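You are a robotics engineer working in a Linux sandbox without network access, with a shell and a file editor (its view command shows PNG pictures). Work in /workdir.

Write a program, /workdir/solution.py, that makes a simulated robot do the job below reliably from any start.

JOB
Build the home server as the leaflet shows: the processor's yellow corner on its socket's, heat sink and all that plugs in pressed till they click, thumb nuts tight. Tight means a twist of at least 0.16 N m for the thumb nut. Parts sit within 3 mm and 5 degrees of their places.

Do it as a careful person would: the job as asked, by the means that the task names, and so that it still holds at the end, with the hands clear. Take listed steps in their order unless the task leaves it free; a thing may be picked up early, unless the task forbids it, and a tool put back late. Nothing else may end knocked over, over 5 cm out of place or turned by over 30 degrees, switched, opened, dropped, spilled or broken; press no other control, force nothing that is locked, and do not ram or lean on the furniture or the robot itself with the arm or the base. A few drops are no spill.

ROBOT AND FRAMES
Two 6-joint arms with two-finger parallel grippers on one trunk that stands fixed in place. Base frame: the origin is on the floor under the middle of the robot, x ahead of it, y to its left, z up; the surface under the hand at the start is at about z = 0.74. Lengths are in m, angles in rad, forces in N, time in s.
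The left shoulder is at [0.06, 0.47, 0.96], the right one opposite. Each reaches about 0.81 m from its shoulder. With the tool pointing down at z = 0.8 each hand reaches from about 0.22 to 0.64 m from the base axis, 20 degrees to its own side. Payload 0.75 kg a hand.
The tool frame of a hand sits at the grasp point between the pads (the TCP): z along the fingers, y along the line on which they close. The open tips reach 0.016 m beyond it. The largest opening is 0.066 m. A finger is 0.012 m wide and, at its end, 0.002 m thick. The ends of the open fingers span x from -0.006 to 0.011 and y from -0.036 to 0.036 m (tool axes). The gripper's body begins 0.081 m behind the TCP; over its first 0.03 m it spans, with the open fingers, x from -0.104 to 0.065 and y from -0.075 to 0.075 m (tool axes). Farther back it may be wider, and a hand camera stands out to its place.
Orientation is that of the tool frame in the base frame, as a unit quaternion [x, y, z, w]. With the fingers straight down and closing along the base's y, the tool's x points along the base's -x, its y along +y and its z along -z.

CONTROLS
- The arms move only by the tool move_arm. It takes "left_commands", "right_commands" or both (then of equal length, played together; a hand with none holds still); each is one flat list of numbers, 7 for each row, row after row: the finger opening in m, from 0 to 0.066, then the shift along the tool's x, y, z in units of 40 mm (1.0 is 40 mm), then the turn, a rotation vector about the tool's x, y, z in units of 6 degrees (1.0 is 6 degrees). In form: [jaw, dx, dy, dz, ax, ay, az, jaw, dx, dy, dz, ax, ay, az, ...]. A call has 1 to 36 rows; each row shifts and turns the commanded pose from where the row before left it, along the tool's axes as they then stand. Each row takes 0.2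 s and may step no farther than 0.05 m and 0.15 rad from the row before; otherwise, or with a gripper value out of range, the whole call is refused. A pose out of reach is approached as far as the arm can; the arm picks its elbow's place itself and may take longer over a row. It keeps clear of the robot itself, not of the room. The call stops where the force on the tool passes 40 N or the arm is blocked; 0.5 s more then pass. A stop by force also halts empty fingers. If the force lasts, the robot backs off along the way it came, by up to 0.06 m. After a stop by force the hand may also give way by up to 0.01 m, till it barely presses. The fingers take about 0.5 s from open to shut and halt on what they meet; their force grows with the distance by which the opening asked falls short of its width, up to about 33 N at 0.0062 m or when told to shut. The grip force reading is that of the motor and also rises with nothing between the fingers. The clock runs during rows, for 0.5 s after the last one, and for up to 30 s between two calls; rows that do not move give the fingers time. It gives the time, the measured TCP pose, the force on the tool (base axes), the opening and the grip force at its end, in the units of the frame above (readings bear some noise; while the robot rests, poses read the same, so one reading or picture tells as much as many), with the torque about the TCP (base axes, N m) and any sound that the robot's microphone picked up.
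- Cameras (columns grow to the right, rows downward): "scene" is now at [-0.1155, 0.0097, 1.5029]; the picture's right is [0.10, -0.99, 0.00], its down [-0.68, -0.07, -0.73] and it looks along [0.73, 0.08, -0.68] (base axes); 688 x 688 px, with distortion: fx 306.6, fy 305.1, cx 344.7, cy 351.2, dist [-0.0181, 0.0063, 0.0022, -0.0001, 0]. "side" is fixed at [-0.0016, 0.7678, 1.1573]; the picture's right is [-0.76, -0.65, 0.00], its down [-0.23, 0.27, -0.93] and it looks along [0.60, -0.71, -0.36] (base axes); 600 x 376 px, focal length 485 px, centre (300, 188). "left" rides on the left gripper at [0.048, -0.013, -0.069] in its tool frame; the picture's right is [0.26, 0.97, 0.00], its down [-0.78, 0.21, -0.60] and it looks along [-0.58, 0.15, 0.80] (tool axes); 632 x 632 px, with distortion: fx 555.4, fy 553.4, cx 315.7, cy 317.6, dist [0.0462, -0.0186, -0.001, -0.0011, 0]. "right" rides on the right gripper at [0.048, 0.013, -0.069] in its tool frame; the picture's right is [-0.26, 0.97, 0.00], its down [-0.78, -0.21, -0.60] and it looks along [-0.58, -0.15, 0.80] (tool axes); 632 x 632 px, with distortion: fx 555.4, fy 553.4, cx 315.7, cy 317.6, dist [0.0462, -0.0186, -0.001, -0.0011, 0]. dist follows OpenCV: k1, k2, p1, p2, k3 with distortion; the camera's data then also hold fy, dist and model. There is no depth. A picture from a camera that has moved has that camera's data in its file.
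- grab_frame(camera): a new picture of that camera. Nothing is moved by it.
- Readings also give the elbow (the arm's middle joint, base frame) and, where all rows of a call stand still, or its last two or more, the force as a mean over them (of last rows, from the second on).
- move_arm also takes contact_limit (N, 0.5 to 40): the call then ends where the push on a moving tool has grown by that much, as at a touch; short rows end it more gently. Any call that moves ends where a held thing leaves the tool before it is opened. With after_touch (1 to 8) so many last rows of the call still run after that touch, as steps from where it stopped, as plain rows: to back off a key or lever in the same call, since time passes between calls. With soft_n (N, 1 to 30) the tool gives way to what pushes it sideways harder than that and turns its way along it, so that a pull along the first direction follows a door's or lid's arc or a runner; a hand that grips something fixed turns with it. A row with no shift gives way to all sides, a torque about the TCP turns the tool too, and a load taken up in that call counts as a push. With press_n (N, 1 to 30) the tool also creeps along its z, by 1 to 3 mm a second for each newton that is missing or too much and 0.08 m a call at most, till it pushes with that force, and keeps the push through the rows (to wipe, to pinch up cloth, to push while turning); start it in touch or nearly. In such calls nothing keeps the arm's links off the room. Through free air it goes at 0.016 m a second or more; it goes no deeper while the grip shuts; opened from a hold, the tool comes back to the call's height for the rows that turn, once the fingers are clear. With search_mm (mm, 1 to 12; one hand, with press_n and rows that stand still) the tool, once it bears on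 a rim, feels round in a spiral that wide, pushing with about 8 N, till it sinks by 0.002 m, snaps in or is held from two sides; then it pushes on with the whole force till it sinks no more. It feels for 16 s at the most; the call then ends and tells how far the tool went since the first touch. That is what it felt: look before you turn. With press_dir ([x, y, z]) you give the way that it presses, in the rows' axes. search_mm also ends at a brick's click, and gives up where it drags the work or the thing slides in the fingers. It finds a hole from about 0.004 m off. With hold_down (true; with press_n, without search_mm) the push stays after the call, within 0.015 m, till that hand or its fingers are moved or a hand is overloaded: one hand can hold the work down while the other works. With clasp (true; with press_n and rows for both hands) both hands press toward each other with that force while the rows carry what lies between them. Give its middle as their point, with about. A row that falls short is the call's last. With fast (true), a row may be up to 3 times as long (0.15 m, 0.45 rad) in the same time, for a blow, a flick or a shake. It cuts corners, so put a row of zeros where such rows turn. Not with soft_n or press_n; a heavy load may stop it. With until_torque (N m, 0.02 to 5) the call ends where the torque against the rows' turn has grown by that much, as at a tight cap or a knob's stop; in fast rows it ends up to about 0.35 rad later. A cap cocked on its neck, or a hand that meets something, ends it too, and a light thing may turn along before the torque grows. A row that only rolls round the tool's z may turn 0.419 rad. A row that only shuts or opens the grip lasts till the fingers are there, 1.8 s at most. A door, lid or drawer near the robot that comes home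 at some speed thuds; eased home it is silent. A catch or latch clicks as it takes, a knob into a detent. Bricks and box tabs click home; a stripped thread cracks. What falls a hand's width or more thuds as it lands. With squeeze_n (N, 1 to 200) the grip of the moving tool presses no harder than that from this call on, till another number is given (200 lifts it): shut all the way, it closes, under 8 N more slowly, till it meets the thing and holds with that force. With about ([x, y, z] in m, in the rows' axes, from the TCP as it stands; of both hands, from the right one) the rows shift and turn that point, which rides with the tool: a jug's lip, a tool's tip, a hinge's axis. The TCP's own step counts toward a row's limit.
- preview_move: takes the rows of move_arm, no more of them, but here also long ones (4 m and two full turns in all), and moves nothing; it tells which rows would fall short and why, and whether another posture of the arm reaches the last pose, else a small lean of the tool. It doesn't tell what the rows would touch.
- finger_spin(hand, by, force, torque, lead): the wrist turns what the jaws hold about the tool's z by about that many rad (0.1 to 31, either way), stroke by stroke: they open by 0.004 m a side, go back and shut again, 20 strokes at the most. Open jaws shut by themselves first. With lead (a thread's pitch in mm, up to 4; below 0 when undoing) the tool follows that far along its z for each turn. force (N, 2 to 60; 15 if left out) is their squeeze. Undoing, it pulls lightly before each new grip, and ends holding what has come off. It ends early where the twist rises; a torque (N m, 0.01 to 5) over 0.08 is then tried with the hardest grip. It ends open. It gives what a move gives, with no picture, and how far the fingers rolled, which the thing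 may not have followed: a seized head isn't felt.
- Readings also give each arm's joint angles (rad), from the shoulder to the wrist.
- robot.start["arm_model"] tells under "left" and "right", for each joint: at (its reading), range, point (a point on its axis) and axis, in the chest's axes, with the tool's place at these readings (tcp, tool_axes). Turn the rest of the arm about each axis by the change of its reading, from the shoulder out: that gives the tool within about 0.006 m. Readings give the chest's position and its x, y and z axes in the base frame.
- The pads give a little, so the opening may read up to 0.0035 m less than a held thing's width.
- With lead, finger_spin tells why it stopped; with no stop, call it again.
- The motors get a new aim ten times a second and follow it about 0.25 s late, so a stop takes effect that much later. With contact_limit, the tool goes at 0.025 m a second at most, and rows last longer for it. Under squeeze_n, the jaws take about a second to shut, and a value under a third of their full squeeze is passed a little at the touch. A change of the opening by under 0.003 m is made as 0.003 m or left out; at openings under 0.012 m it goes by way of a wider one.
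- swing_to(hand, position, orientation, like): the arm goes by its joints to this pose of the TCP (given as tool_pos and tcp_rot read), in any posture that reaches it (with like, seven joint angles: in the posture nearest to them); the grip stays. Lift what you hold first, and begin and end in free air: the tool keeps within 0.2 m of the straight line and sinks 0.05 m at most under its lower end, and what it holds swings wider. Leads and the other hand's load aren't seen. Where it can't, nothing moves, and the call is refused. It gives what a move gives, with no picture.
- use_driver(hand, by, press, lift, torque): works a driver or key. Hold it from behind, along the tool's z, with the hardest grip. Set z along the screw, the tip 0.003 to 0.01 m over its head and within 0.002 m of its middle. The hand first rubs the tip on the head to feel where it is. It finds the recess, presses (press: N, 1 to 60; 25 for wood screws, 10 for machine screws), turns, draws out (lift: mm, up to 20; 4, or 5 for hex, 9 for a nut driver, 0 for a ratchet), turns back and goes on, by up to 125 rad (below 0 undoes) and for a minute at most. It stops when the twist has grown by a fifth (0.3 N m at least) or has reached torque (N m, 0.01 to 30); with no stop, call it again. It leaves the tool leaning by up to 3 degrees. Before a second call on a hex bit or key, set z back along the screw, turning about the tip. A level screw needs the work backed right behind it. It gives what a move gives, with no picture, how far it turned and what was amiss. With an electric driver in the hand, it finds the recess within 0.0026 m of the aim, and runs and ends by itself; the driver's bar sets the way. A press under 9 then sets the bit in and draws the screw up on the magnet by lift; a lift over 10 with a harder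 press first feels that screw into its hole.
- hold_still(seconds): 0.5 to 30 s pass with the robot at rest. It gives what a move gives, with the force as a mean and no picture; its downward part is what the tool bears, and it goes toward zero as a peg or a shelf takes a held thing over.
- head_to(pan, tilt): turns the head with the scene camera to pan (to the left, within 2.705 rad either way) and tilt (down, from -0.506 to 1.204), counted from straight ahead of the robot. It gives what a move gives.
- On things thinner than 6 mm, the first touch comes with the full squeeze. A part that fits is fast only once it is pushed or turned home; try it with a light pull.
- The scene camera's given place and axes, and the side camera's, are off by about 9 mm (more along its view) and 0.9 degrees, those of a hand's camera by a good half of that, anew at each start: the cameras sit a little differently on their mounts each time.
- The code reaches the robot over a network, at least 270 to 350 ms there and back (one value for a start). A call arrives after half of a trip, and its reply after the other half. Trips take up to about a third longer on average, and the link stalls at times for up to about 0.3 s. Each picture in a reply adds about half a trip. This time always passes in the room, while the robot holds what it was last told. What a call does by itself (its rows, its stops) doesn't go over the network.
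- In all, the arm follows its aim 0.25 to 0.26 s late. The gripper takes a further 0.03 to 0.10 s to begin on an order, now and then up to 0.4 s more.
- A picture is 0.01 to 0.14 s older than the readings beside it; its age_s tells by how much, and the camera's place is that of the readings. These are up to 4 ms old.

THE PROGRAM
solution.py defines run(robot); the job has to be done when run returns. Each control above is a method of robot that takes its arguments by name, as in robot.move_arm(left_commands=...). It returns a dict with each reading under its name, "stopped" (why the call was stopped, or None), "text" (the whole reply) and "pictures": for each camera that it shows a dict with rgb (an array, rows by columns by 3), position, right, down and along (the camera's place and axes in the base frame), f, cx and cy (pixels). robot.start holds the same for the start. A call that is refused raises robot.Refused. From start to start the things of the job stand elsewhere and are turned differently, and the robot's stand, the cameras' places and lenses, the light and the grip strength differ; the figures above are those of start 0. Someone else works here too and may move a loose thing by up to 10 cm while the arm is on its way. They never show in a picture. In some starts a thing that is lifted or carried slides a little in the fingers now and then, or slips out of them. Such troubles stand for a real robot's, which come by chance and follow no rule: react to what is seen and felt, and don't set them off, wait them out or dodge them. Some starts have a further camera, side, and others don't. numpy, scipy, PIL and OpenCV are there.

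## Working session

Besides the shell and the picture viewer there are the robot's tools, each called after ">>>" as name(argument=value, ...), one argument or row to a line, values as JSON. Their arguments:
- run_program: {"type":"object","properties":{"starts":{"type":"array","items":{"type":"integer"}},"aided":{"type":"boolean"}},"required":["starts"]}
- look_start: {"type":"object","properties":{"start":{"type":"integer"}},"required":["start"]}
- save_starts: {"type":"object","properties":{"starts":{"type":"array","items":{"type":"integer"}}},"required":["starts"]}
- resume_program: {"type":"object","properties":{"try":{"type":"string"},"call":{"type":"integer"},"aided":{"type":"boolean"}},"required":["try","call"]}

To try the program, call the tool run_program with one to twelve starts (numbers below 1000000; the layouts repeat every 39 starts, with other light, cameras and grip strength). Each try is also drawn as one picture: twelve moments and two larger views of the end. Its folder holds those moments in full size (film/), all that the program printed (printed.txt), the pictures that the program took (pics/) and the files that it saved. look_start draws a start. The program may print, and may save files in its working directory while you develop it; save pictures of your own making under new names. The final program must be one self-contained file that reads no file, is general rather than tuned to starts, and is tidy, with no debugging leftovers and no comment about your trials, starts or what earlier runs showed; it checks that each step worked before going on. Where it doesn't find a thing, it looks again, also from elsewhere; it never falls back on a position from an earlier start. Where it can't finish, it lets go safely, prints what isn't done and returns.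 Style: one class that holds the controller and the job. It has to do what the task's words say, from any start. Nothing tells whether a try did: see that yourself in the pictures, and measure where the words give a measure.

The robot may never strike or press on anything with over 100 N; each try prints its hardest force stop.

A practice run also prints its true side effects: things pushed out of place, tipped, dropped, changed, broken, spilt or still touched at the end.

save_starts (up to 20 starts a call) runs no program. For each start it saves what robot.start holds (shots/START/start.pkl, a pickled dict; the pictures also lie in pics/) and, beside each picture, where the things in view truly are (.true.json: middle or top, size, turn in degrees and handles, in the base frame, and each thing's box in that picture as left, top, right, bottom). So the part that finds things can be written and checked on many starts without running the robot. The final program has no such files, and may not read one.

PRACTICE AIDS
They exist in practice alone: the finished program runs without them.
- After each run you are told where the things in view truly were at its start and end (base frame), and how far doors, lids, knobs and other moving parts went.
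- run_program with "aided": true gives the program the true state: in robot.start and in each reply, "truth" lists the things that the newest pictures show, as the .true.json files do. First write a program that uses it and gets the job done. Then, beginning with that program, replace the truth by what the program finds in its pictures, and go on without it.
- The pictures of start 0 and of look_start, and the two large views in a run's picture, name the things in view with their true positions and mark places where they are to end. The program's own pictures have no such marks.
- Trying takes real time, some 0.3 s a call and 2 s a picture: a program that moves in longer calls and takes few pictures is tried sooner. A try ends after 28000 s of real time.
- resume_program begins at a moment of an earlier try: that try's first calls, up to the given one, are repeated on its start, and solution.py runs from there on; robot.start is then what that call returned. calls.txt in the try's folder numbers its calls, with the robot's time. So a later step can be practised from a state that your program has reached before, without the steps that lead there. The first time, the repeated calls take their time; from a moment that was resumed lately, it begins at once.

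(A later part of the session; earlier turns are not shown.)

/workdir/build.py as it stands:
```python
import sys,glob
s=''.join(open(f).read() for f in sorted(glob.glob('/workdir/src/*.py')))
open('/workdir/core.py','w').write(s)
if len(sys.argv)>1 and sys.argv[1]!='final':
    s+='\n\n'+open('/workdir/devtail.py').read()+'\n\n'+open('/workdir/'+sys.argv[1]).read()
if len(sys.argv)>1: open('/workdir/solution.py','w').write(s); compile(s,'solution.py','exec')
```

```bash
cd /workdir; cat $(ls -d runs/* | tail -1)/printed.txt | cut -c1-200 | grep -v '^right_\|^chest\|^head\|elbow\|joint angles'
```

```text
[4 t9 r4]  pic 1 right cover tray share 0.91 count 411 move [ -3.6  -6.7 -11.5  -0.5   0.3   2.5] sd [0.1 0.1 0.2 0.1 0.0 0.1]
[6 t15 r8]  pic 2 right cover tray share 0.89 count 163 move [ 2.2 10.7  0.6  1.2 -0.6  0.1] sd [0.1 0.1 0.2 0.1 0.1 0.1]
[8 t20 r10]  pic 3 right cover tray share 0.93 count 350 move [ 1.3 10.8  0.4  0.8 -1.0 -0.8] sd [0.1 0.2 0.1 0.1 0.0 0.1]
[10 t25 r13]  pic 4 right chassis share 0.76 count 723 move [-0.5  0.2 -1.0 -0.0 -0.1 -0.2] sd [0.0 0.1 0.1 0.1 0.0 0.0]
[13 t32 r17]  pic 5 left  parts tray share 0.57 count 428 move [-1.4  2.9  2.2  1.4 -0.3  1.1] sd [0.0 0.1 0.2 0.1 0.1 0.0]
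[15 t37 r20]  pic 6 left  parts tray share 0.68 count 534 move [ 6.9 -3.2 -1.5 -0.2 -0.3 -0.0] sd [0.0 0.0 0.1 0.0 0.0 0.0]
[17 t45 r23]  pic 7 left  parts tray share 0.59 count 458 move [-0.5  0.5 -0.3  0.2  0.1 -0.0] sd [0.1 0.0 0.1 0.0 0.0 0.0]
[19 t50 r26]  pic 8 left  parts tray share 0.65 count 440 move [-1.9 -1.9 -0.2 -0.3 -0.1  0.0] sd [0.0 0.1 0.1 0.0 0.0 0.0]
[21 t54 r28]  pic 9 left  chassis share 0.71 count 686 move [-1.5 -3.1 -0.6  0.0  0.1  0.0] sd [0.0 0.0 0.1 0.1 0.1 0.0]
left joints [-0.4 -0.1  0.  -0.   1.5 -1. ] sd [0.1, 0.15, 0.21, 0.06, 0.12, 0.58] eye [ 43.6 -15.1 -68.0] sd [0.5 0.5 0.5 0.0 0.3 0.5]
right joints [ 0.1 -0.3  0.3  0.4 -0.5  2.5] sd [0.09, 0.21, 0.28, 0.08, 0.13, 0.58] eye [ 48.0  12.8 -79.2] sd [0.6 0.6 0.7 0.1 0.3 0.5]
[23 t62 r31] == processor merit -1.18 grip [ 3.0  0.0 16.0] [ 0.  0. -1.] [-1.  0.  0.]
[25 t67 r33]  pic 10 left  parts tray share 0.65 count 61 move [-0.6  0.7 -0.3  0.0 -0.0  0.0] sd [0.1 0.1 0.2 0.1 0.1 0.1]
[25 t67 r33]  pic 10 left  processor share 0.72 count 91 move [-0.1  0.1  0.0  0.3  0.8  0.1] sd [0.1 0.0 0.1 0.2 0.2 0.1]
[27 t71 r34]  settle 2 [ -1.9  -0.8 -18.1   0.6   0.0  -0.2] -> [ 0.4 -1.1  1.4 -0.1  0.2 -0.3]
[31 t77 r36]  settle 3 [-0.0 -0.2 -0.9  0.1  0.1 -0.2] -> [-0.1  0.2 -0.2  0.1 -0.1  0.1]
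[33 t81 r38] picked F [-0.8  0.5 -8.1] gap 34.8 
[35 t87 r43]  pic 11 left  chassis share 0.76 count 320 move [-0.6  0.0  0.3  0.2  0.1  0.0] sd [0.0 0.0 0.1 0.0 0.0 0.0]
[35 t87 r43]  pic 11 left  processor share 0.71 count 60 move [-1.6 -0.1  1.0 -0.4 -0.7 -0.1] sd [0.1 0.1 0.2 0.3 0.3 0.1]
[37 t91 r44]  settle 2 [ -1.4  -1.1 -11.5   0.9   0.4   0.2] -> [ 0.0 -0.2  0.9  0.6  0.4 -0.0]
[38 t91 r45]  pic 12 left  chassis share 0.79 count 267 move [-0.5  0.4  0.4  0.0 -0.0  0.1] sd [0.0 0.0 0.1 0.0 0.0 0.0]
[38 t91 r45]  pic 12 left  processor share 0.86 count 71 move [-0.0 -0.0 -0.1  0.2  0.2  0.0] sd [0.1 0.0 0.1 0.3 0.2 0.1]
[42 t98 r48]  settle 4 [ 0.3  0.3 -1.7  0.4  0.5  0.0] -> [ 0.1 -0.3  1.0  0.2  0.7  0.1]
[42 t98 r48] lined F [-0.7  0.5  1.8] gap 34.8 [-0.2  0.1  4.0  0.6 -0.3 -0.1]
[43 t98 r49]  pic 13 right chassis share 0.73 count 572 move [ 0.3  0.2 -0.3  0.0  0.0  0.0] sd [0.1 0.1 0.1 0.1 0.0 0.0]
[43 t98 r49]  pic 13 right processor share 0.86 count 36 move [-0.7  0.2 -1.8  0.9  0.9 -0.4] sd [1.2 0.3 1.5 0.9 0.7 0.8]
[44 t100 r50] down 0.001 F [-11.1  10.6   2.5] gap 34.8 [ 0.0  0.4  2.1  0.2  0.3 -0.1]
[45 t101 r51] down 0.002 F [ 4.4 -5.9 -2.3] gap 34.8 [ 0.1  0.4  2.1 -0.0  0.1  0.0]
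[46 t103 r52] down -0.002 F [-2.5  1.   8. ] gap 34.8 [ 0.1  0.5  1.7 -0.1 -0.0 -0.1]
[47 t104 r52] open F [-7.5  8.6  6.6] gap 43.7 [ 0.1  2.5  1.7  0.0 -0.2  0.1]
[49 t106 r54]  pic 14 left  chassis share 0.74 count 454 move [-0.0  0.1  0.5 -0.0  0.0  0.0] sd [0.0 0.0 0.1 0.0 0.0 0.0]
[49 t106 r54]  pic 14 left  processor share 0.87 count 99 move [0.3 0.3 0.4 0.0 0.2 0.1] sd [0.1 0.0 0.2 0.5 0.4 0.1]
[49 t106 r54] seen F [-1.2 -0.3 -6.6] gap 43.7 [0.3 0.2 0.4 0.0 0.2 0.1]
[50 t106 r55]  pic 15 right chassis share 0.73 count 687 move [ 0.4 -0.2 -0.3 -0.0 -0.0  0.0] sd [0.1 0.1 0.1 0.1 0.0 0.0]
[50 t106 r55]  pic 15 right processor share 0.93 count 122 move [-0.0  0.2 -0.2  0.1 -0.1 -0.1] sd [0.2 0.1 0.3 0.4 0.3 0.1]
[50 t106 r55] seen F [-1.2 -0.3 -6.6] gap 43.7 [0.3 0.3 0.3 0.1 0.1 0.0]
   truth processor [0.394, 0.121, 0.763] -78.0 0 in chassis [-51.3 -39.2  23.0]
[50 t106 r56] == heat sink merit 0.87 grip [ 3.0  0.0 28.0] [ 0.  0. -1.] [-1.  0.  0.]
[52 t113 r59]  pic 16 left  parts tray share 0.64 count 309 move [ 0.0 -0.1  0.1 -0.0 -0.0  0.1] sd [0.1 0.0 0.1 0.0 0.0 0.0]
[52 t113 r59]  pic 16 left  heat sink share 0.67 count 87 move [ 0.0  0.2 -1.5 -0.0  0.7 -0.0] sd [0.1 0.1 0.1 0.2 0.1 0.1]
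[55 t119 r60]  settle 3 [ -2.4   2.2 -17.8   1.5   1.1   0.0] -> [ 0.1  0.2  1.0  0.0 -0.2 -0.0]
[57 t122 r61]  settle 1 [-3.8  0.2 -2.6 -0.1  0.5 -0.2] -> [-0.0  0.5  0.5 -0.1 -0.6  0.0]
[59 t126 r64] picked F [ -1.8   0.7 -10.8] gap 49.7 
[61 t134 r69]  pic 17 left  chassis share 0.78 count 335 move [-0.3 -0.0  0.0 -0.1  0.1 -0.0] sd [0.1 0.0 0.1 0.0 0.0 0.0]
[61 t134 r69]  pic 17 left  heat sink share 0.77 count 121 move [-0.4  0.2  1.3  0.7 -0.6  0.2] sd [0.0 0.0 0.0 0.1 0.1 0.1]
[67 t144 r73]  settle 6 [-0.9 -0.4 -6.3 -0.1  1.0 -0.2] -> [ 0.1 -0.8  0.2  0.2  0.9 -0.2]
[68 t144 r74]  pic 18 left  chassis share 0.81 count 374 move [-0.2 -0.0 -0.0 -0.0  0.1 -0.1] sd [0.1 0.0 0.1 0.0 0.0 0.0]
[68 t144 r75]  pic 18 left  heat sink share 0.77 count 123 move [-0.0 -0.0 -0.0 -0.0  0.0 -0.0] sd [0.0 0.0 0.0 0.1 0.1 0.0]
[74 t154 r78]  settle 6 [ 0.1 -0.5 -2.6  0.2  0.9 -0.3] -> [ 0.3 -0.2  1.6  0.3  0.9  0.3]
[74 t154 r78] lined F [-2.6  3.6 -0.6] gap 49.7 [-0.1  0.1 12.4  0.8 -0.5 -0.3]
[75 t154 r79]  pic 19 right chassis share 0.73 count 603 move [-0.2 -0.1  0.1 -0.0  0.1 -0.1] sd [0.1 0.1 0.1 0.0 0.0 0.0]
[75 t154 r80]  pic 19 right heat sink share 0.41 count 55 move [-3.6  1.7 -3.6  1.3  1.4 -1.5] sd [0.8 0.3 0.9 0.8 0.4 0.5]
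[76 t156 r80] down 0.008 F [-11.9  10.9  -0.2] gap 49.7 [ 0.5  0.8  9.3  0.0 -0.1  0.1]
[77 t158 r81] down 0.002 F [-3.   2.7  1.6] gap 49.7 [ 0.0  0.3  4.1 -0.1 -0.1  0.1]
[78 t159 r82] down -0.002 F [-5.8  5.9  5.5] gap 49.7 [-0.2  0.0  2.3 -0.1 -0.0  0.1]
[79 t161 r83] press 8 F [-7.   7.2  8.7] gap 49.7 [ 0.3  0.4  2.2 -0.1 -0.1  0.1]
t: 160.8
left_tool_pos: [0.3937, 0.1147, 0.7915]
left_tcp_rot: [0.626, 0.78, -0.003, 0.004]
left_force: [-7.0, 7.2, 8.7]
left_mean force: [-8.23, 8.26, 8.83]
left_moment: [0.36, 0.06, 0.07]
left_finger_gap: 0.0497
left_grip_force: 33.4
left joints allow a turn about the tool's z of: [2.443, -3.491]
[80 t163 r84] press 16 F [-9.6  8.7 16.4] gap 49.7 [ 0.6  0.7  2.1 -0.0 -0.2  0.1]
[81 t164 r86] press 24 F [-13.1  14.1  24.8] gap 49.7 [ 0.7  0.9  1.8 -0.0 -0.2  0.1]
   !call 82 move_arm None {'heard': 'snap'}
[82 t166 r87] press 30 F [-13.2  13.9  30.2] gap 49.7 [ 0.5  0.5  0.5 -0.1 -0.0  0.1]
[83 t168 r88] open F [-6.   4.7  7.4] gap 57.0 [  5.6  -1.4 -14.4   0.1  -0.9  -0.4]
[85 t170 r89]  pic 20 left  chassis share 0.79 count 381 move [ 0.1  0.1  0.2  0.0  0.0 -0.1] sd [0.1 0.0 0.1 0.0 0.0 0.0]
[85 t170 r89]  pic 20 left  heat sink share 0.73 count 90 move [ 0.1  0.1  1.1 -0.0  0.0  0.0] sd [0.1 0.1 0.1 0.2 0.1 0.1]
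[85 t170 r89] seen F [ 0.2  1.7 -6.4] gap 57.5 [ 0.1  0.1  1.0 -0.0  0.0  0.0]
[86 t170 r91]  pic 21 right chassis share 0.73 count 549 move [-0.1 -0.2  0.2 -0.0  0.0  0.0] sd [0.1 0.1 0.1 0.0 0.0 0.0]
[86 t170 r91]  pic 21 right heat sink share 0.37 count 44 move [ 0.5 -0.2 -0.2 -0.1  0.0 -0.0] sd [0.2 0.2 0.3 0.2 0.1 0.1]
[86 t170 r91] seen F [ 0.2  1.7 -6.4] gap 57.5 [ 0.1  0.1  1.0 -0.0  0.0  0.0]
   truth heat sink [0.393, 0.122, 0.781] -78.0 0 in chassis [-52.5 -40.0  41.0]
[86 t170 r92] == first memory module merit 1.58 grip [ 0.0  3.0 34.0] [ 0.  0. -1.] [-0. -1.  0.]
   !call 87 move_arm None {'heard': 'pop'}
[88 t180 r97]  pic 22 left  parts tray share 0.28 count 80 move [ 0.7 -0.0  0.7  0.0 -0.1 -0.0] sd [0.1 0.1 0.1 0.1 0.0 0.0]
[88 t180 r97]  pic 22 left  first memory module share 0.05 count 9 move [-0.9  0.1 -0.3 -0.0  0.1  0.4] sd [0.1 0.2 0.4 0.2 0.2 0.2]
[94 t189 r104]  settle 6 [  1.2   0.4 -16.1   0.7  -0.1  -0.4] -> [-2.6  0.1 -1.8  0.1  0.1 -0.1]
[101 t200 r112]  settle 6 [-5.4 -1.4 -0.8  0.0  0.6 -0.0] -> [ 1.9 -0.4 -0.3  0.1 -0.2 -0.1]
[103 t203 r115] picked F [10.9  0.  -9.2] gap 46.2 
[106 t214 r123]  pic 23 left  chassis share 0.23 count 131 move [-0.2 -1.5 -0.1 -0.0  0.0 -0.0] sd [0.0 0.1 0.1 0.1 0.1 0.0]
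[106 t214 r123]  pic 23 left  first memory module share 0.08 count 19 move [-0.2  1.1 -1.0 -1.8  0.2  0.3] sd [0.1 0.1 0.6 0.1 0.2 0.1]
[112 t224 r128]  settle 6 [ 5.5 -3.2 -1.9 -0.6 -0.2  0.2] -> [ 2.3 -1.1  0.5  0.1  0.7  0.1]
[113 t224 r129]  pic 24 left  chassis share 0.24 count 140 move [-0.2 -1.0 -0.1 -0.0  0.0 -0.1] sd [0.0 0.1 0.1 0.1 0.1 0.0]
[113 t224 r129]  pic 24 left  first memory module share 0.07 count 17 move [ 0.5  1.0 -0.0 -1.6 -0.2 -1.4] sd [0.1 0.1 0.7 0.2 0.2 0.1]
[119 t233 r133]  settle 6 [ 2.5 -0.6 -2.6  0.1  0.7  0.1] -> [ 1.6 -1.3  2.9 -0.1  0.8  0.1]
[119 t233 r133] lined F [-8.7 10.8 -0.4] gap 46.2 [-1.6 -0.8 14.1  0.8 -0.1 -0.1]
[120 t233 r134]  pic 25 right chassis share 0.73 count 389 move [-0.3 -1.1 -0.1 -0.0 -0.0  0.2] sd [0.1 0.1 0.1 0.0 0.0 0.0]
[120 t233 r134]  pic 25 right first memory module share 0.41 count 51 move [-3.8  3.2 -1.8  1.1  2.1 -2.7] sd [1.2 0.2 1.9 0.4 0.6 0.9]
[121 t236 r135] down 0.011 F [-12.4  14.3  -0.4] gap 46.2 [ 1.8  0.5 13.2  0.4 -0.4 -0.2]
[122 t237 r136] down 0.002 F [-0.7  0.9  1. ] gap 46.2 [ 3.9  0.7  5.5  0.3 -0.8 -0.2]
[123 t239 r137] down -0.002 F [-2.1  2.1  1.4] gap 46.2 [ 2.5  0.9  0.6  0.2 -0.5 -0.1]
[124 t240 r138] press 8 F [-4.1  3.3  3.5] gap 46.2 [  4.9   2.1 -11.0   0.3  -1.0   0.0]
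t: 240.5
left_tool_pos: [0.4078, 0.0563, 0.7785]
left_tcp_rot: [-0.109, 0.994, -0.017, 0.009]
left_force: [-4.1, 3.3, 3.5]
left_mean force: [-2.57, 2.36, 2.24]
left_moment: [0.24, 0.06, -0.03]
left_finger_gap: 0.0462
left_grip_force: 32.3
left joints allow a turn about the tool's z of: [4.014, -1.92]
[125 t242 r139] press 16 F [-9.9 11.8 17.1] gap 46.2 [  6.7   2.8 -13.1   0.4  -1.5   0.1]
[126 t244 r140] press 24 F [-8.4  8.4 15.9] gap 46.2 [  9.0   3.4 -17.8   0.6  -1.8   0.1]
[127 t246 r141] press 30 F [-14.   16.3  30.4] gap 46.2 [  9.1   3.6 -18.0   0.7  -1.8   0.0]
[128 t248 r142] open F [ 5.1 -5.   2.3] gap 46.2 [  9.0   3.1 -17.6   0.6  -1.8   0.1]
[130 t250 r144]  pic 26 left  chassis share 0.42 count 150 move [-0.6 -1.9  0.1 -0.1 -0.1  0.1] sd [0.0 0.1 0.0 0.0 0.0 0.0]
[130 t250 r145]  pic 26 left  first memory module share 0.09 count 17 move [-0.5  1.1 -0.4 -0.5 -0.8  0.1] sd [0.1 0.1 0.2 0.2 0.2 0.1]
[130 t250 r145] seen F [ 10.4 -15.2 -11.5] gap 46.2 [0.0 0.0 0.0 0.0 0.0 0.0]
[131 t250 r146]  pic 27 right chassis share 0.72 count 306 move [-1.1 -1.3  0.1 -0.1  0.1  0.1] sd [0.1 0.1 0.2 0.0 0.0 0.0]
[131 t250 r146]  pic 27 right first memory module share 0.26 count 12 move [-0.1  2.1  2.8 -0.6 -1.4 -0.1] sd [0.9 0.3 1.5 0.6 1.0 0.9]
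[131 t250 r146] seen F [ 10.4 -15.2 -11.5] gap 46.2 [0.0 0.0 0.0 0.0 0.0 0.0]
   truth memory module [0.43, 0.458, 0.762] -92.0 0 in chassis [-372.2   66.9   22.0]
   truth memory module [0.431, 0.418, 0.762] -91.0 0 in chassis [-332.9   59.5   22.0]
[131 t250 r147] == second memory module merit 0.95 grip [ 0.0  3.0 34.0] [ 0.  0. -1.] [-0. -1.  0.]
[133 t259 r153]  pic 28 left  parts tray share 0.16 count 60 move [ 0.3 -0.2  0.4 -0.0 -0.0  0.0] sd [0.1 0.1 0.1 0.1 0.0 0.0]
[133 t259 r153]  pic 28 left  second memory module share 0.05 count 5 move [0.5 0.8 0.2 0.1 0.1 0.6] sd [0.2 0.2 0.4 0.2 0.2 0.2]
[134 t262 r154]  settle 1 [  1.7  -2.4 -19.7  -0.1  -0.4  -0.1] -> [ 0.1 -0.7 -1.6  0.1  0.0 -0.1]
[136 t265 r157]  settle 1 [-0.5 -0.3 -1.6  0.1  0.2 -0.0] -> [ 0.3 -0.7 -0.9 -0.1 -0.2  0.1]
[138 t268 r159] picked F [ -1.9   0.2 -10.2] gap 46.2 
[140 t276 r165]  pic 29 left  chassis share 0.09 count 52 move [ 0.3  0.9  0.4  0.1 -0.1  0.0] sd [0.1 0.1 0.1 0.1 0.1 0.0]
[140 t276 r166]  pic 29 left  second memory module share 0.07 count 15 move [-0.2  4.5 -1.0  6.3 -0.0 -0.4] sd [0.2 0.1 0.9 0.2 0.3 0.2]
[143 t282 r169]  settle 3 [ 0.1  0.2 -3.4 -0.8  0.5  0.1] -> [-0.3  0.6 -1.2 -0.1 -0.2 -0.1]
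[144 t282 r170]  pic 30 left  chassis share 0.10 count 57 move [ 0.9  0.2  0.6  0.1 -0.1 -0.1] sd [0.1 0.1 0.1 0.1 0.1 0.0]
[144 t282 r170]  pic 30 left  second memory module share 0.05 count 10 move [ 0.2  1.2  0.0 -0.1 -0.1 -0.7] sd [0.1 0.2 0.7 0.5 0.2 0.1]
[146 t285 r171]  settle 2 [-0.1  1.0 -4.5 -0.1 -0.2 -0.1] -> [ 0.5 -0.1  0.5 -0.2  0.3 -0.1]
[146 t285 r171] lined F [ 14.6 -17.6  -7.2] gap 46.2 [-0.3 -0.3 16.5  0.3  0.1  0.1]
[147 t285 r172]  pic 31 right chassis share 0.13 count 32 move [ 0.3  0.6  0.0  0.0 -0.0 -0.0] sd [0.1 0.1 0.3 0.1 0.1 0.1]
[147 t285 r172]  pic 31 right second memory module share 0.26 count 27 move [-1.6 -2.2 -3.5  7.3  0.4 -1.5] sd [1.0 0.3 2.0 0.7 0.5 0.8]
[148 t288 r174] down 0.011 F [-7.9  8.3 -0.1] gap 46.2 [-1.0 -3.0 11.9 -0.2  0.1 -0.2]
[149 t290 r174] down 0.002 F [-9.2  9.3  0.1] gap 46.2 [ 0.9 -0.6  6.1  0.2 -0.3 -0.2]
[150 t291 r175] down -0.002 F [-7.9  7.3  0.8] gap 46.2 [ 1.6 -0.4  2.7  0.3 -0.4 -0.2]
[151 t293 r176] press 8 F [-9.4 11.3  2.9] gap 46.2 [  2.6  -0.8 -12.9   0.0  -0.5  -0.3]
t: 292.9
left_tool_pos: [0.411, 0.0314, 0.7771]
left_tcp_rot: [-0.107, 0.994, -0.013, 0.006]
left_force: [-9.4, 11.3, 2.9]
left_mean force: [-6.94, 7.7, 1.18]
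left_moment: [0.15, -0.04, 0.09]
left_finger_gap: 0.0462
left_grip_force: 33.2
left joints allow a turn about the tool's z of: [4.014, -1.92]
[152 t295 r177] press 16 F [-7.4  7.2 17.3] gap 46.2 [  2.9  -0.5 -13.1   0.0  -0.5  -0.3]
[153 t297 r178] press 24 F [-14.4  17.5  23.1] gap 46.2 [  3.0  -0.1 -13.1   0.0  -0.4  -0.3]
   !call 154 move_arm stopped in row 3 (left hand): the force on the tool passed its limit at 40 N (the readings are from after the  {'stops so far': '1, the hardest at 40 N', 'stopped in row 3 (left 
[154 t298 r179] press 30 F [ 3.7 -4.3  2.2] gap 46.2 [  2.8  -0.6 -12.8  -0.1  -0.4  -0.2]
   !call 155 move_arm None {'stops so far': '1, the hardest at 40 N'}
[155 t299 r180] open F [ 1.4 -2.7  0.8] gap 46.2 [  2.8  -0.6 -12.8  -0.1  -0.4  -0.2]
   !call 156 move_arm None {'stops so far': '1, the hardest at 40 N'}
[157 t301 r182]  pic 32 left  chassis share 0.09 count 55 move [ 0.4  0.7  0.1  0.1 -0.1 -0.0] sd [0.1 0.1 0.1 0.1 0.1 0.0]
[157 t301 r182]  pic 32 left  second memory module share 0.09 count 13 move [1.1 0.6 1.1 0.1 0.9 1.4] sd [0.4 0.3 0.4 0.5 0.6 0.2]
[157 t301 r182] seen F [ 0.3 -0.8 -9.8] gap 46.2 [0.0 0.0 0.0 0.0 0.0 0.0]
[158 t301 r183]  pic 33 right chassis share 0.12 count 28 move [ 0.5  0.7  0.3  0.0 -0.0 -0.1] sd [0.1 0.1 0.3 0.1 0.1 0.1]
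[158 t301 r183]  pic 33 right second memory module share 0.26 count 22 move [ 1.4  0.2 -3.9 -1.7  0.1  0.2] sd [0.8 0.4 1.5 0.7 0.9 0.9]
[158 t301 r183] seen F [ 0.3 -0.8 -9.8] gap 46.2 [0.0 0.0 0.0 0.0 0.0 0.0]
   truth memory module [0.43, 0.458, 0.762] -92.0 0 in chassis [-389.7   22.9   22.0]
   truth memory module [0.43, 0.417, 0.762] -91.0 0 in chassis [-349.0   18.6   22.0]
{'left': array([0., 0., 0., 0., 0., 0.]), 'right': array([0., 0., 0., 0., 0., 0.])}
[158 t301 r183] end
```

```bash
cd /workdir && wc -l src/*.py devtail.py e2.py build.py tools.py && cat src/10_geom.py src/20_arm.py
```

```text
   99 src/10_geom.py
   73 src/20_arm.py
  195 src/30_models.py
  271 src/40_vision.py
  367 src/50_class.py
   68 src/60_parts.py
   84 devtail.py
   24 e2.py
    6 build.py
   57 tools.py
 1244 total
"""Builds the home server: finds the parts by matching edge models to the pictures, and fits them one by one."""
import itertools

import cv2
import numpy as np
from scipy.spatial.transform import Rotation

MM = 0.001
DEG = np.pi / 180
UNITS = np.array([MM] * 3 + [DEG] * 3)
UP = np.array([0.0, 0.0, 1.0])
DOWN = np.diag([-1.0, 1.0, -1.0])
TABLE_Z = 0.74
SIDES = ("left", "right")


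# ---------------------------------------------------------------- poses

def spin(vector):
    return cv2.Rodrigues(np.asarray(vector, float))[0]


def rot(axis, angle):
    return spin(np.eye(3)["xyz".index(axis)] * angle)


def rotvec(matrix):
    return Rotation.from_matrix(matrix).as_rotvec()


def frame(place=(0, 0, 0), axes=None):
    pose = np.eye(4)
    pose[:3, 3] = place
    if axes is not None:
        pose[:3, :3] = axes
    return pose


def twist(six):
    return frame(six[:3], spin(six[3:]))


def untwist(pose):
    return np.r_[pose[:3, 3], rotvec(pose[:3, :3])]


def inv(pose):
    return frame(-pose[:3, :3].T @ pose[:3, 3], pose[:3, :3].T)


def adjoint(pose):
    """Takes a small twist from the frame that pose describes to the frame that pose is given in."""
    axes = pose[:3, :3]
    return np.block([[axes, np.cross(pose[:3, 3], axes.T).T], [np.zeros((3, 3)), axes]])


def carry(pose, points):
    return np.asarray(points, float) @ pose[:3, :3].T + pose[:3, 3]


def shifted(pose, by):
    return frame(pose[:3, 3] + by, pose[:3, :3])


def raised(pose, by):
    return shifted(pose, UP * by)


def apart(goal, pose):
    """The shift and turn (base axes) that lead from pose to goal."""
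    return np.r_[goal[:3, 3] - pose[:3, 3], rotvec(goal[:3, :3] @ pose[:3, :3].T)]


def between(start, end, share):
    step = apart(end, start) * share
    return frame(start[:3, 3] + step[:3], spin(step[3:]) @ start[:3, :3])


def yaw_of(pose):
    return np.arctan2(pose[1, 0], pose[0, 0])


def lying(x, y, yaw, z=TABLE_Z):
    return frame((x, y, z), rot("z", yaw))


def wrap(angle, period=2 * np.pi):
    return (angle + period / 2) % period - period / 2


def norm(vector):
    return float(np.linalg.norm(vector))


def spread_of(sigmas):
    """The covariance of a twist from its six standard errors in mm and degrees."""
    return np.diag((np.array(sigmas, float) * UNITS) ** 2)


# ---------------------------------------------------------------- the arms' geometry

JOINTS = [0, 1, 3, 4, 5, 6]
STRAIGHTEST_ELBOW = 0.48
FLATTEST_WRIST = 0.3


def links_of(chain, angles):
    """The pose of the link after each joint, counted from where it is at the angles "at"."""
    link, links = np.eye(4), []
    for point, axis, angle in zip(chain["point"], chain["axis"], angles - chain["at"]):
        turn = spin(axis * angle)
        link = link @ frame(point - turn @ point, turn)
        links.append(link)
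    return links


def chain_of(model, chest):
    """An arm's six axes and its tool in the base frame, with the wrist's three joints at zero."""
    axes = np.array(model["axis"])[JOINTS]
    chain = {"at": np.array(model["at"])[JOINTS], "point": np.array(model["point"])[JOINTS] + chest,
             "axis": axes / np.linalg.norm(axes, axis=1)[:, None]}
    tool = frame(np.array(model["tcp"]) + chest, Rotation.from_matrix(np.array(model["tool_axes"]).T).as_matrix())
    at = np.r_[chain["at"][:3], 0, 0, 0]
    links = links_of(chain, at)
    limits = np.array(model["range"])[JOINTS] + [0.07, -0.07]
    limits[2, 0], limits[3], limits[4, 0] = STRAIGHTEST_ELBOW, (-2.0, 2.0), FLATTEST_WRIST
    return {"at": at, "limits": limits, "tool": links[-1] @ tool,
            "point": np.array([carry(link, point) for link, point in zip(links, chain["point"])]),
            "axis": np.array([link[:3, :3] @ axis for link, axis in zip(links, chain["axis"])])}


def forward(chain, angles):
    return links_of(chain, angles)[-1] @ chain["tool"]


def jacobian(chain, angles):
    """The tool's shift and turn (base axes) with each joint."""
    links = np.array(links_of(chain, angles))
    axes = np.einsum("jab,jb->ja", links[:, :3, :3], chain["axis"])
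    points = np.einsum("jab,jb->ja", links[:, :3, :3], chain["point"]) + links[:, :3, 3]
    return np.r_[np.cross(axes, (links[-1] @ chain["tool"])[:3, 3] - points).T, axes.T]


def inverse(chain, goal):
    """The joint angles (elbow up, wrist bent down) that put the tool at goal, or None if it is out of reach."""
    shoulder, elbow, wrist = chain["point"][[1, 2, 4]]
    ahead = np.cross(chain["axis"][1], UP)
    upper, lower = (complex(link @ ahead, link[2]) for link in (elbow - shoulder, wrist - elbow))
    aim = carry(goal @ inv(chain["tool"]), wrist) - shoulder
    span = complex(np.hypot(aim[0], aim[1]), aim[2])
    bend = (abs(upper) ** 2 + abs(span) ** 2 - abs(lower) ** 2) / (2 * abs(upper) * abs(span))
    if abs(bend) >= 1:
        return None
    new_upper = span / abs(span) * abs(upper) * np.exp(1j * np.arccos(bend))
    swing = wrap(np.arctan2(aim[1], aim[0]) - np.arctan2(ahead[1], ahead[0]))
    lean, dip = np.angle(upper / new_upper), np.angle(lower / (span - new_upper))
    roll, pitch = chain["axis"][3], chain["axis"][4]
    basis = np.c_[roll, pitch, np.cross(roll, pitch)]
    forearm = rot("z", swing) @ spin(chain["axis"][1] * dip)
    rest = basis.T @ forearm.T @ goal[:3, :3] @ chain["tool"][:3, :3].T @ basis
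    angles = chain["at"] + [swing * chain["axis"][0, 2], lean, dip - lean, np.arctan2(rest[1, 0], -rest[2, 0]),
                            np.arccos(np.clip(rest[0, 0], -1, 1)), np.arctan2(rest[0, 1], rest[0, 2])]
    inside = (angles > chain["limits"][:, 0]).all() and (angles < chain["limits"][:, 1]).all()
    return angles if inside else None


def ease_of(chain, angles):
    """From 0 for a posture at a joint's limit to 1 for one that is well inside them all."""
    room = np.minimum(angles - chain["limits"][:, 0], chain["limits"][:, 1] - angles)
    return float(np.clip(room / [0.2, 0.2, 0.45, 0.8, 0.35, 0.2], 0, 1).min())
```

```bash
cd /workdir && cat src/30_models.py
```

```text
# ---------------------------------------------------------------- the things' shapes (mm; X right, Y away, Z up)

TABLE, WOOD, HOLDER = (135, 150, 155), (190, 165, 115), (170, 145, 100)
BLACK, GREY, GOLD, GLASS = (42, 44, 46), (75, 75, 80), (190, 150, 50), (140, 135, 108)
SHINY = (np.nan,) * 3
SIGNS = (-1, 1)
POSTS = [(-102, 82), (102, 82), (-102, -82), (102, -82)]
SOCKET = (-52, -40)


def block(x, y, z, colour, trust=1.0, is_round=False):
    return {"low": np.array([min(x), min(y), min(z)], float), "high": np.array([max(x), max(y), max(z)], float),
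            "colour": colour, "trust": trust, "round": is_round}


def slab(x, y, half_x, half_y, z, colour, trust=1.0):
    return block((x - half_x, x + half_x), (y - half_y, y + half_y), z, colour, trust)


def rod(x, y, radius, z, colour, trust=1.0):
    return block((x - radius, x + radius), (y - radius, y + radius), z, colour, trust, True)


def moved(blocks, by):
    return [{**b, "low": b["low"] + by, "high": b["high"] + by} for b in blocks]


def guides(x, y, half_x, half_y, depth, wall, z, colour, trust=1.0):
    """The two U-shaped guides that take a card's ends."""
    blocks = []
    for end in SIGNS:
        outer = y + end * half_y
        blocks.append(block((x - half_x, x + half_x), (outer, outer - end * wall), z, colour, trust))
        blocks += [block((x + s * half_x, x + s * (half_x - wall)), (outer, outer - end * depth), z, colour, trust)
                   for s in SIGNS]
    return blocks


def card(thick, long, tall, colour, tray, slot, mouth):
    half = long / 2
    blocks = [slab(0, 0, thick / 2, half, (5, tall), colour), slab(0, 0, thick / 2, half, (0, 5), GOLD, 0.3),
              block((-thick / 2 - 0.1, thick / 2 + 0.1), (-half - 0.1, 8.5 - half), (tall - 8.5, tall + 0.1), GREY)]
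    return {"kind": "card", "blocks": blocks, "size": (thick, long, tall), "on": "parts tray",
            "home": (*tray, 5), "seat": (*slot, 17), "mouth": mouth}


def tube(number):
    return {"kind": "tube", "size": (14, 14, 118), "on": "cover tray", "home": (-90 + 60 * number, 108, 4),
            "blocks": [rod(0, 0, 7.1, (0, 118), (60, 60, 62)), rod(0, 0, 3.4, (117, 118.05), (10, 10, 10))],
            "seat": (*POSTS[number], 8), "mouth": 140}


def nut(number):
    return {"kind": "nut", "size": (24, 24, 14), "on": "parts tray",
            "home": (25 + 60 * (number % 2), -60 - 55 * (number // 2), 4),
            "blocks": [rod(0, 0, 12.1, (0, 13.8), (170, 135, 35)), rod(0, 0, 3, (13, 13.85), (50, 38, 8))],
            "seat": (*POSTS[number], 130), "mouth": 140}


PARTS = {
    "processor": {
        "kind": "processor", "size": (36, 36, 4), "on": "parts tray", "home": (85, 5, 16), "seat": (*SOCKET, 21),
        "mouth": 24, "blocks": [slab(0, 0, 18, 18, (0, 4), (150, 155, 160))]},
    "heat sink": {
        "kind": "heat sink", "size": (50, 50, 30), "on": "parts tray", "home": (-70, -95, 4), "seat": (*SOCKET, 25),
        "mouth": 37,
        "blocks": [slab(0, 0, 25, 25, (0, 29.5), (140, 70, 28)), slab(0, 0, 38, 7, (0, 4), (170, 90, 40))]},
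    "first memory module": card(5, 68, 35, (110, 70, 150), (-95, 5), (8, -40), 32),
    "second memory module": card(5, 68, 35, (110, 70, 150), (-55, 5), (35, -40), 32),
    "controller card": card(5, 62, 65, (205, 208, 200), (25, 5), (72, 41), 36),
    "network card": card(5, 62, 60, (55, 140, 140), (-15, 5), (64, -40), 36),
    "boot stick": {
        "kind": "stick", "size": (8, 18, 41), "on": "parts tray", "home": (85, 100, 4.5), "seat": (-76, 41, 16.5),
        "mouth": 24, "blocks": [slab(0, 0, 4, 9, (8.5, 41), (215, 120, 55)), slab(0, 0, 2.3, 6, (0, 8.5), SHINY, 0.3)]},
    "grey drive": card(7, 70, 105, (165, 168, 172), (-55, 100), (39, 41), 52),
    "blue drive": card(7, 70, 105, (70, 100, 185), (25, 100), (11, 41), 52),
    "yellow drive": card(7, 70, 105, (215, 185, 55), (-95, 100), (-17, 41), 52),
    "red drive": card(7, 70, 105, (190, 70, 70), (-15, 100), (-45, 41), 52),
    **{f"spacer tube {k + 1}": tube(k) for k in range(4)},
    "clear cover": {
        "kind": "cover", "size": (230, 190, 26), "on": "cover tray", "home": (0, -40, 18), "seat": (0, 0, 126),
        "mouth": 140,
        "blocks": [slab(0, 0, 115, 95, (3.7, 4), GLASS), slab(0, 0, 34, 6.4, (4, 26), SHINY),
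                   *(rod(x, y, 3.9, (3, 4.05), SHINY) for x, y in POSTS)]},
    **{f"thumb nut {k + 1}": nut(k) for k in range(4)},
}
CARDS = [part for part in PARTS.values() if part["kind"] == "card"]


def chassis_blocks():
    x, y = SOCKET
    blocks = [slab(0, 0, 115, 95, (0, 8), GREY), slab(0, 0, 93, 83, (14, 16.1), (60, 135, 90)),
              slab(x, y, 21.5, 21.5, (16, 21), GREY), slab(-76, 41, 4.6, 7.6, (16, 24.2), SHINY, 0.5)]
    blocks += [rod(*post, 2.9, (8, 140), SHINY, 0.6) for post in POSTS]
    blocks += [rod(x + s * 32, y, 2, (16, 37), SHINY, 0.5) for s in SIGNS]
    for s, t in itertools.product(SIGNS, SIGNS):
        blocks += [block((x + s * 21.5, x + s * a), (y + t * 21.5, y + t * b), (21, 24), GREY)
                   for a, b in ((19.4, 11), (11, 19.4))]
    for part in CARDS:
        (thick, long, _), (x, y, _) = part["size"], part["seat"]
        blocks += guides(x, y, thick / 2 + 3.3, long / 2 + 3.35, 7, (thick - 1) / 2, (16, part["mouth"]), BLACK)
        blocks.append(slab(x, y, thick / 2 + 0.3, long / 2 + 1, (16, 22), BLACK))
    return blocks


def tray_blocks():
    return [slab(0, 0, 128, 148, (0, 4), WOOD, 0),
            *(slab(s * 128.25, 0, 1.75, 144, (0, 12), WOOD, 0.5) for s in SIGNS),
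            *(slab(0, s * 148.25, 124, 1.75, (0, 12), WOOD, 0.5) for s in SIGNS)]


def holder_blocks():
    blocks = [slab(85, 5, 14, 14, (4, 16), HOLDER, 0.2), slab(85, 100, 7, 11, (4, 12), HOLDER, 0.2)]
    for part in CARDS:
        (thick, long, _), (x, y, _) = part["size"], part["home"]
        blocks += guides(x, y, thick / 2 + 5, long / 2 + 5, 10, 4.6, (4, 23.7), HOLDER, 0.5)
    return blocks


SHAPES = {"chassis": chassis_blocks(), "parts tray": tray_blocks() + holder_blocks(),
          "cover tray": tray_blocks() + [slab(0, -40 + s * 50, 100, 5, (4, 18), WOOD, 0.3) for s in SIGNS],
          **{name: part["blocks"] for name, part in PARTS.items()}}

# A finger's sections, from the tip back: z, x from, x to, and how far its two faces lie outside the opening.
FINGER = np.array([(16, -0.2, 7.8, 0, 1.8), (-36, -26, 18.5, 4, 24), (-42, -28, 24, 4.5, 25),
                   (-47, -29, 27, 5, 25), (-52, -29, 28, 5.5, 25), (-57, -25, 24, 6, 25)])


def hand_blocks(side, gap):
    """The gripper, its two cameras and the wrist in the tool's frame, with the fingers gap (m) apart."""
    blocks = [block((-29, 23), (-75, 75), (-75, -96), GREY, 0), block((-35, 33), (-75, 75), (-96, -101), GREY, 0),
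              slab(44, -16 if side == "left" else 16, 23, 17, (-70, -95), GREY, 0),
              block((-108, -30), (-22, 22), (-96, -136), GREY, 0), slab(-3, 0, 33, 30, (-101, -230), GREY, 0)]
    for front, back in itertools.pairwise((16, 11, 5, -3, -12, -24, -40, -75)):
        low, high, _, thick = (np.interp(-max(back, -52), -FINGER[:, 0], column) for column in FINGER[:, 1:].T)
        blocks += [block((low, high), (s * gap / MM / 2, s * (gap / MM / 2 + thick)), (front, back), GREY, 0)
                   for s in SIGNS]
    return blocks


def bounds(blocks):
    return np.array([b["low"] for b in blocks]) * MM, np.array([b["high"] for b in blocks]) * MM


def skin(blocks, spacing=6.0):
    """Points on the blocks' sides and tops."""
    points = []
    for b in blocks:
        counts = np.maximum(np.ceil((b["high"] - b["low"]) / spacing).astype(int), 1) + 1
        share = np.stack(np.meshgrid(*(np.linspace(0, 1, n) for n in counts)), -1).reshape(-1, 3)
        share = share[(share[:, :2] % 1 == 0).any(1) | (share[:, 2] == 1)]
        if b["round"]:
            away = share[:, :2] - 0.5
            share[:, :2] = 0.5 + away * np.minimum(1, 0.5 / np.maximum(np.linalg.norm(away, axis=1), 1e-6))[:, None]
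        points.append(b["low"] + share * (b["high"] - b["low"]))
    points = np.concatenate(points)
    return points[np.unique(np.round(points / 2), axis=0, return_index=True)[1]] * MM


def room_around(boxes, pose, points, far=0.03):
    """How far (up to far) the points are from the boxes and the boxes' corners from the table; negative inside."""
    low, high = boxes
    lowest = pose[2, 3] + np.minimum(low * pose[2, :3], high * pose[2, :3]).sum(1).min()
    near = carry(inv(pose), points[points[:, 2] > lowest - far]).astype(np.float32)
    near = near[((near > low.min(0) - far) & (near < high.max(0) + far)).all(1)][:, None]
    if not len(near):
        return min(far, lowest - TABLE_Z)
    outside = np.maximum(low.astype(np.float32) - near, near - high.astype(np.float32))
    distance = np.sqrt((np.maximum(outside, 0) ** 2).sum(2)) + np.minimum(outside.max(2), 0)
    return min(far, lowest - TABLE_Z, float(distance.min()))


def grip_at(point, heading, tilt):
    """The tool's pose with the middle of its tips' ends at point (mm), leaning by tilt towards heading (degrees)."""
    axes = rot("z", heading * DEG) @ rot("y", -tilt * DEG) @ DOWN
    return frame((np.array(point, float) - axes @ (3, 0, 16)) * MM, axes)


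def grips_of(name):
    """The ways to hold a part: the tool's pose in its frame, the width between the pads, and a cost."""
    kind, (across, long, tall) = PARTS[name]["kind"], PARTS[name]["size"]
    grips = []
    if kind == "card":
        depth = 17 if tall < 40 else 22
        for heading, tilt, along in itertools.product((90, -90), range(0, 41, 8), (-12, -6, 0, 6, 12)):
            ahead = along + np.sign(heading) * depth / 2 * np.tan(tilt * DEG)
            grips.append((grip_at((0, ahead, tall - depth), heading, tilt), across, tilt / 60 + abs(along) / 50))
    elif kind in ("processor", "heat sink", "stick"):
        low = {"processor": 0.0, "heat sink": 12, "stick": 24}[kind]
        for heading, tilt in itertools.product((0, 90, 180, 270), range(0, 25, 6)):
            width = across if heading % 180 else long
            grips.append((grip_at((0, 0, low + 4 * np.sin(tilt * DEG)), heading, tilt), width, tilt / 60))
    return [(pose, width * MM, cost) for pose, width, cost in grips]
```

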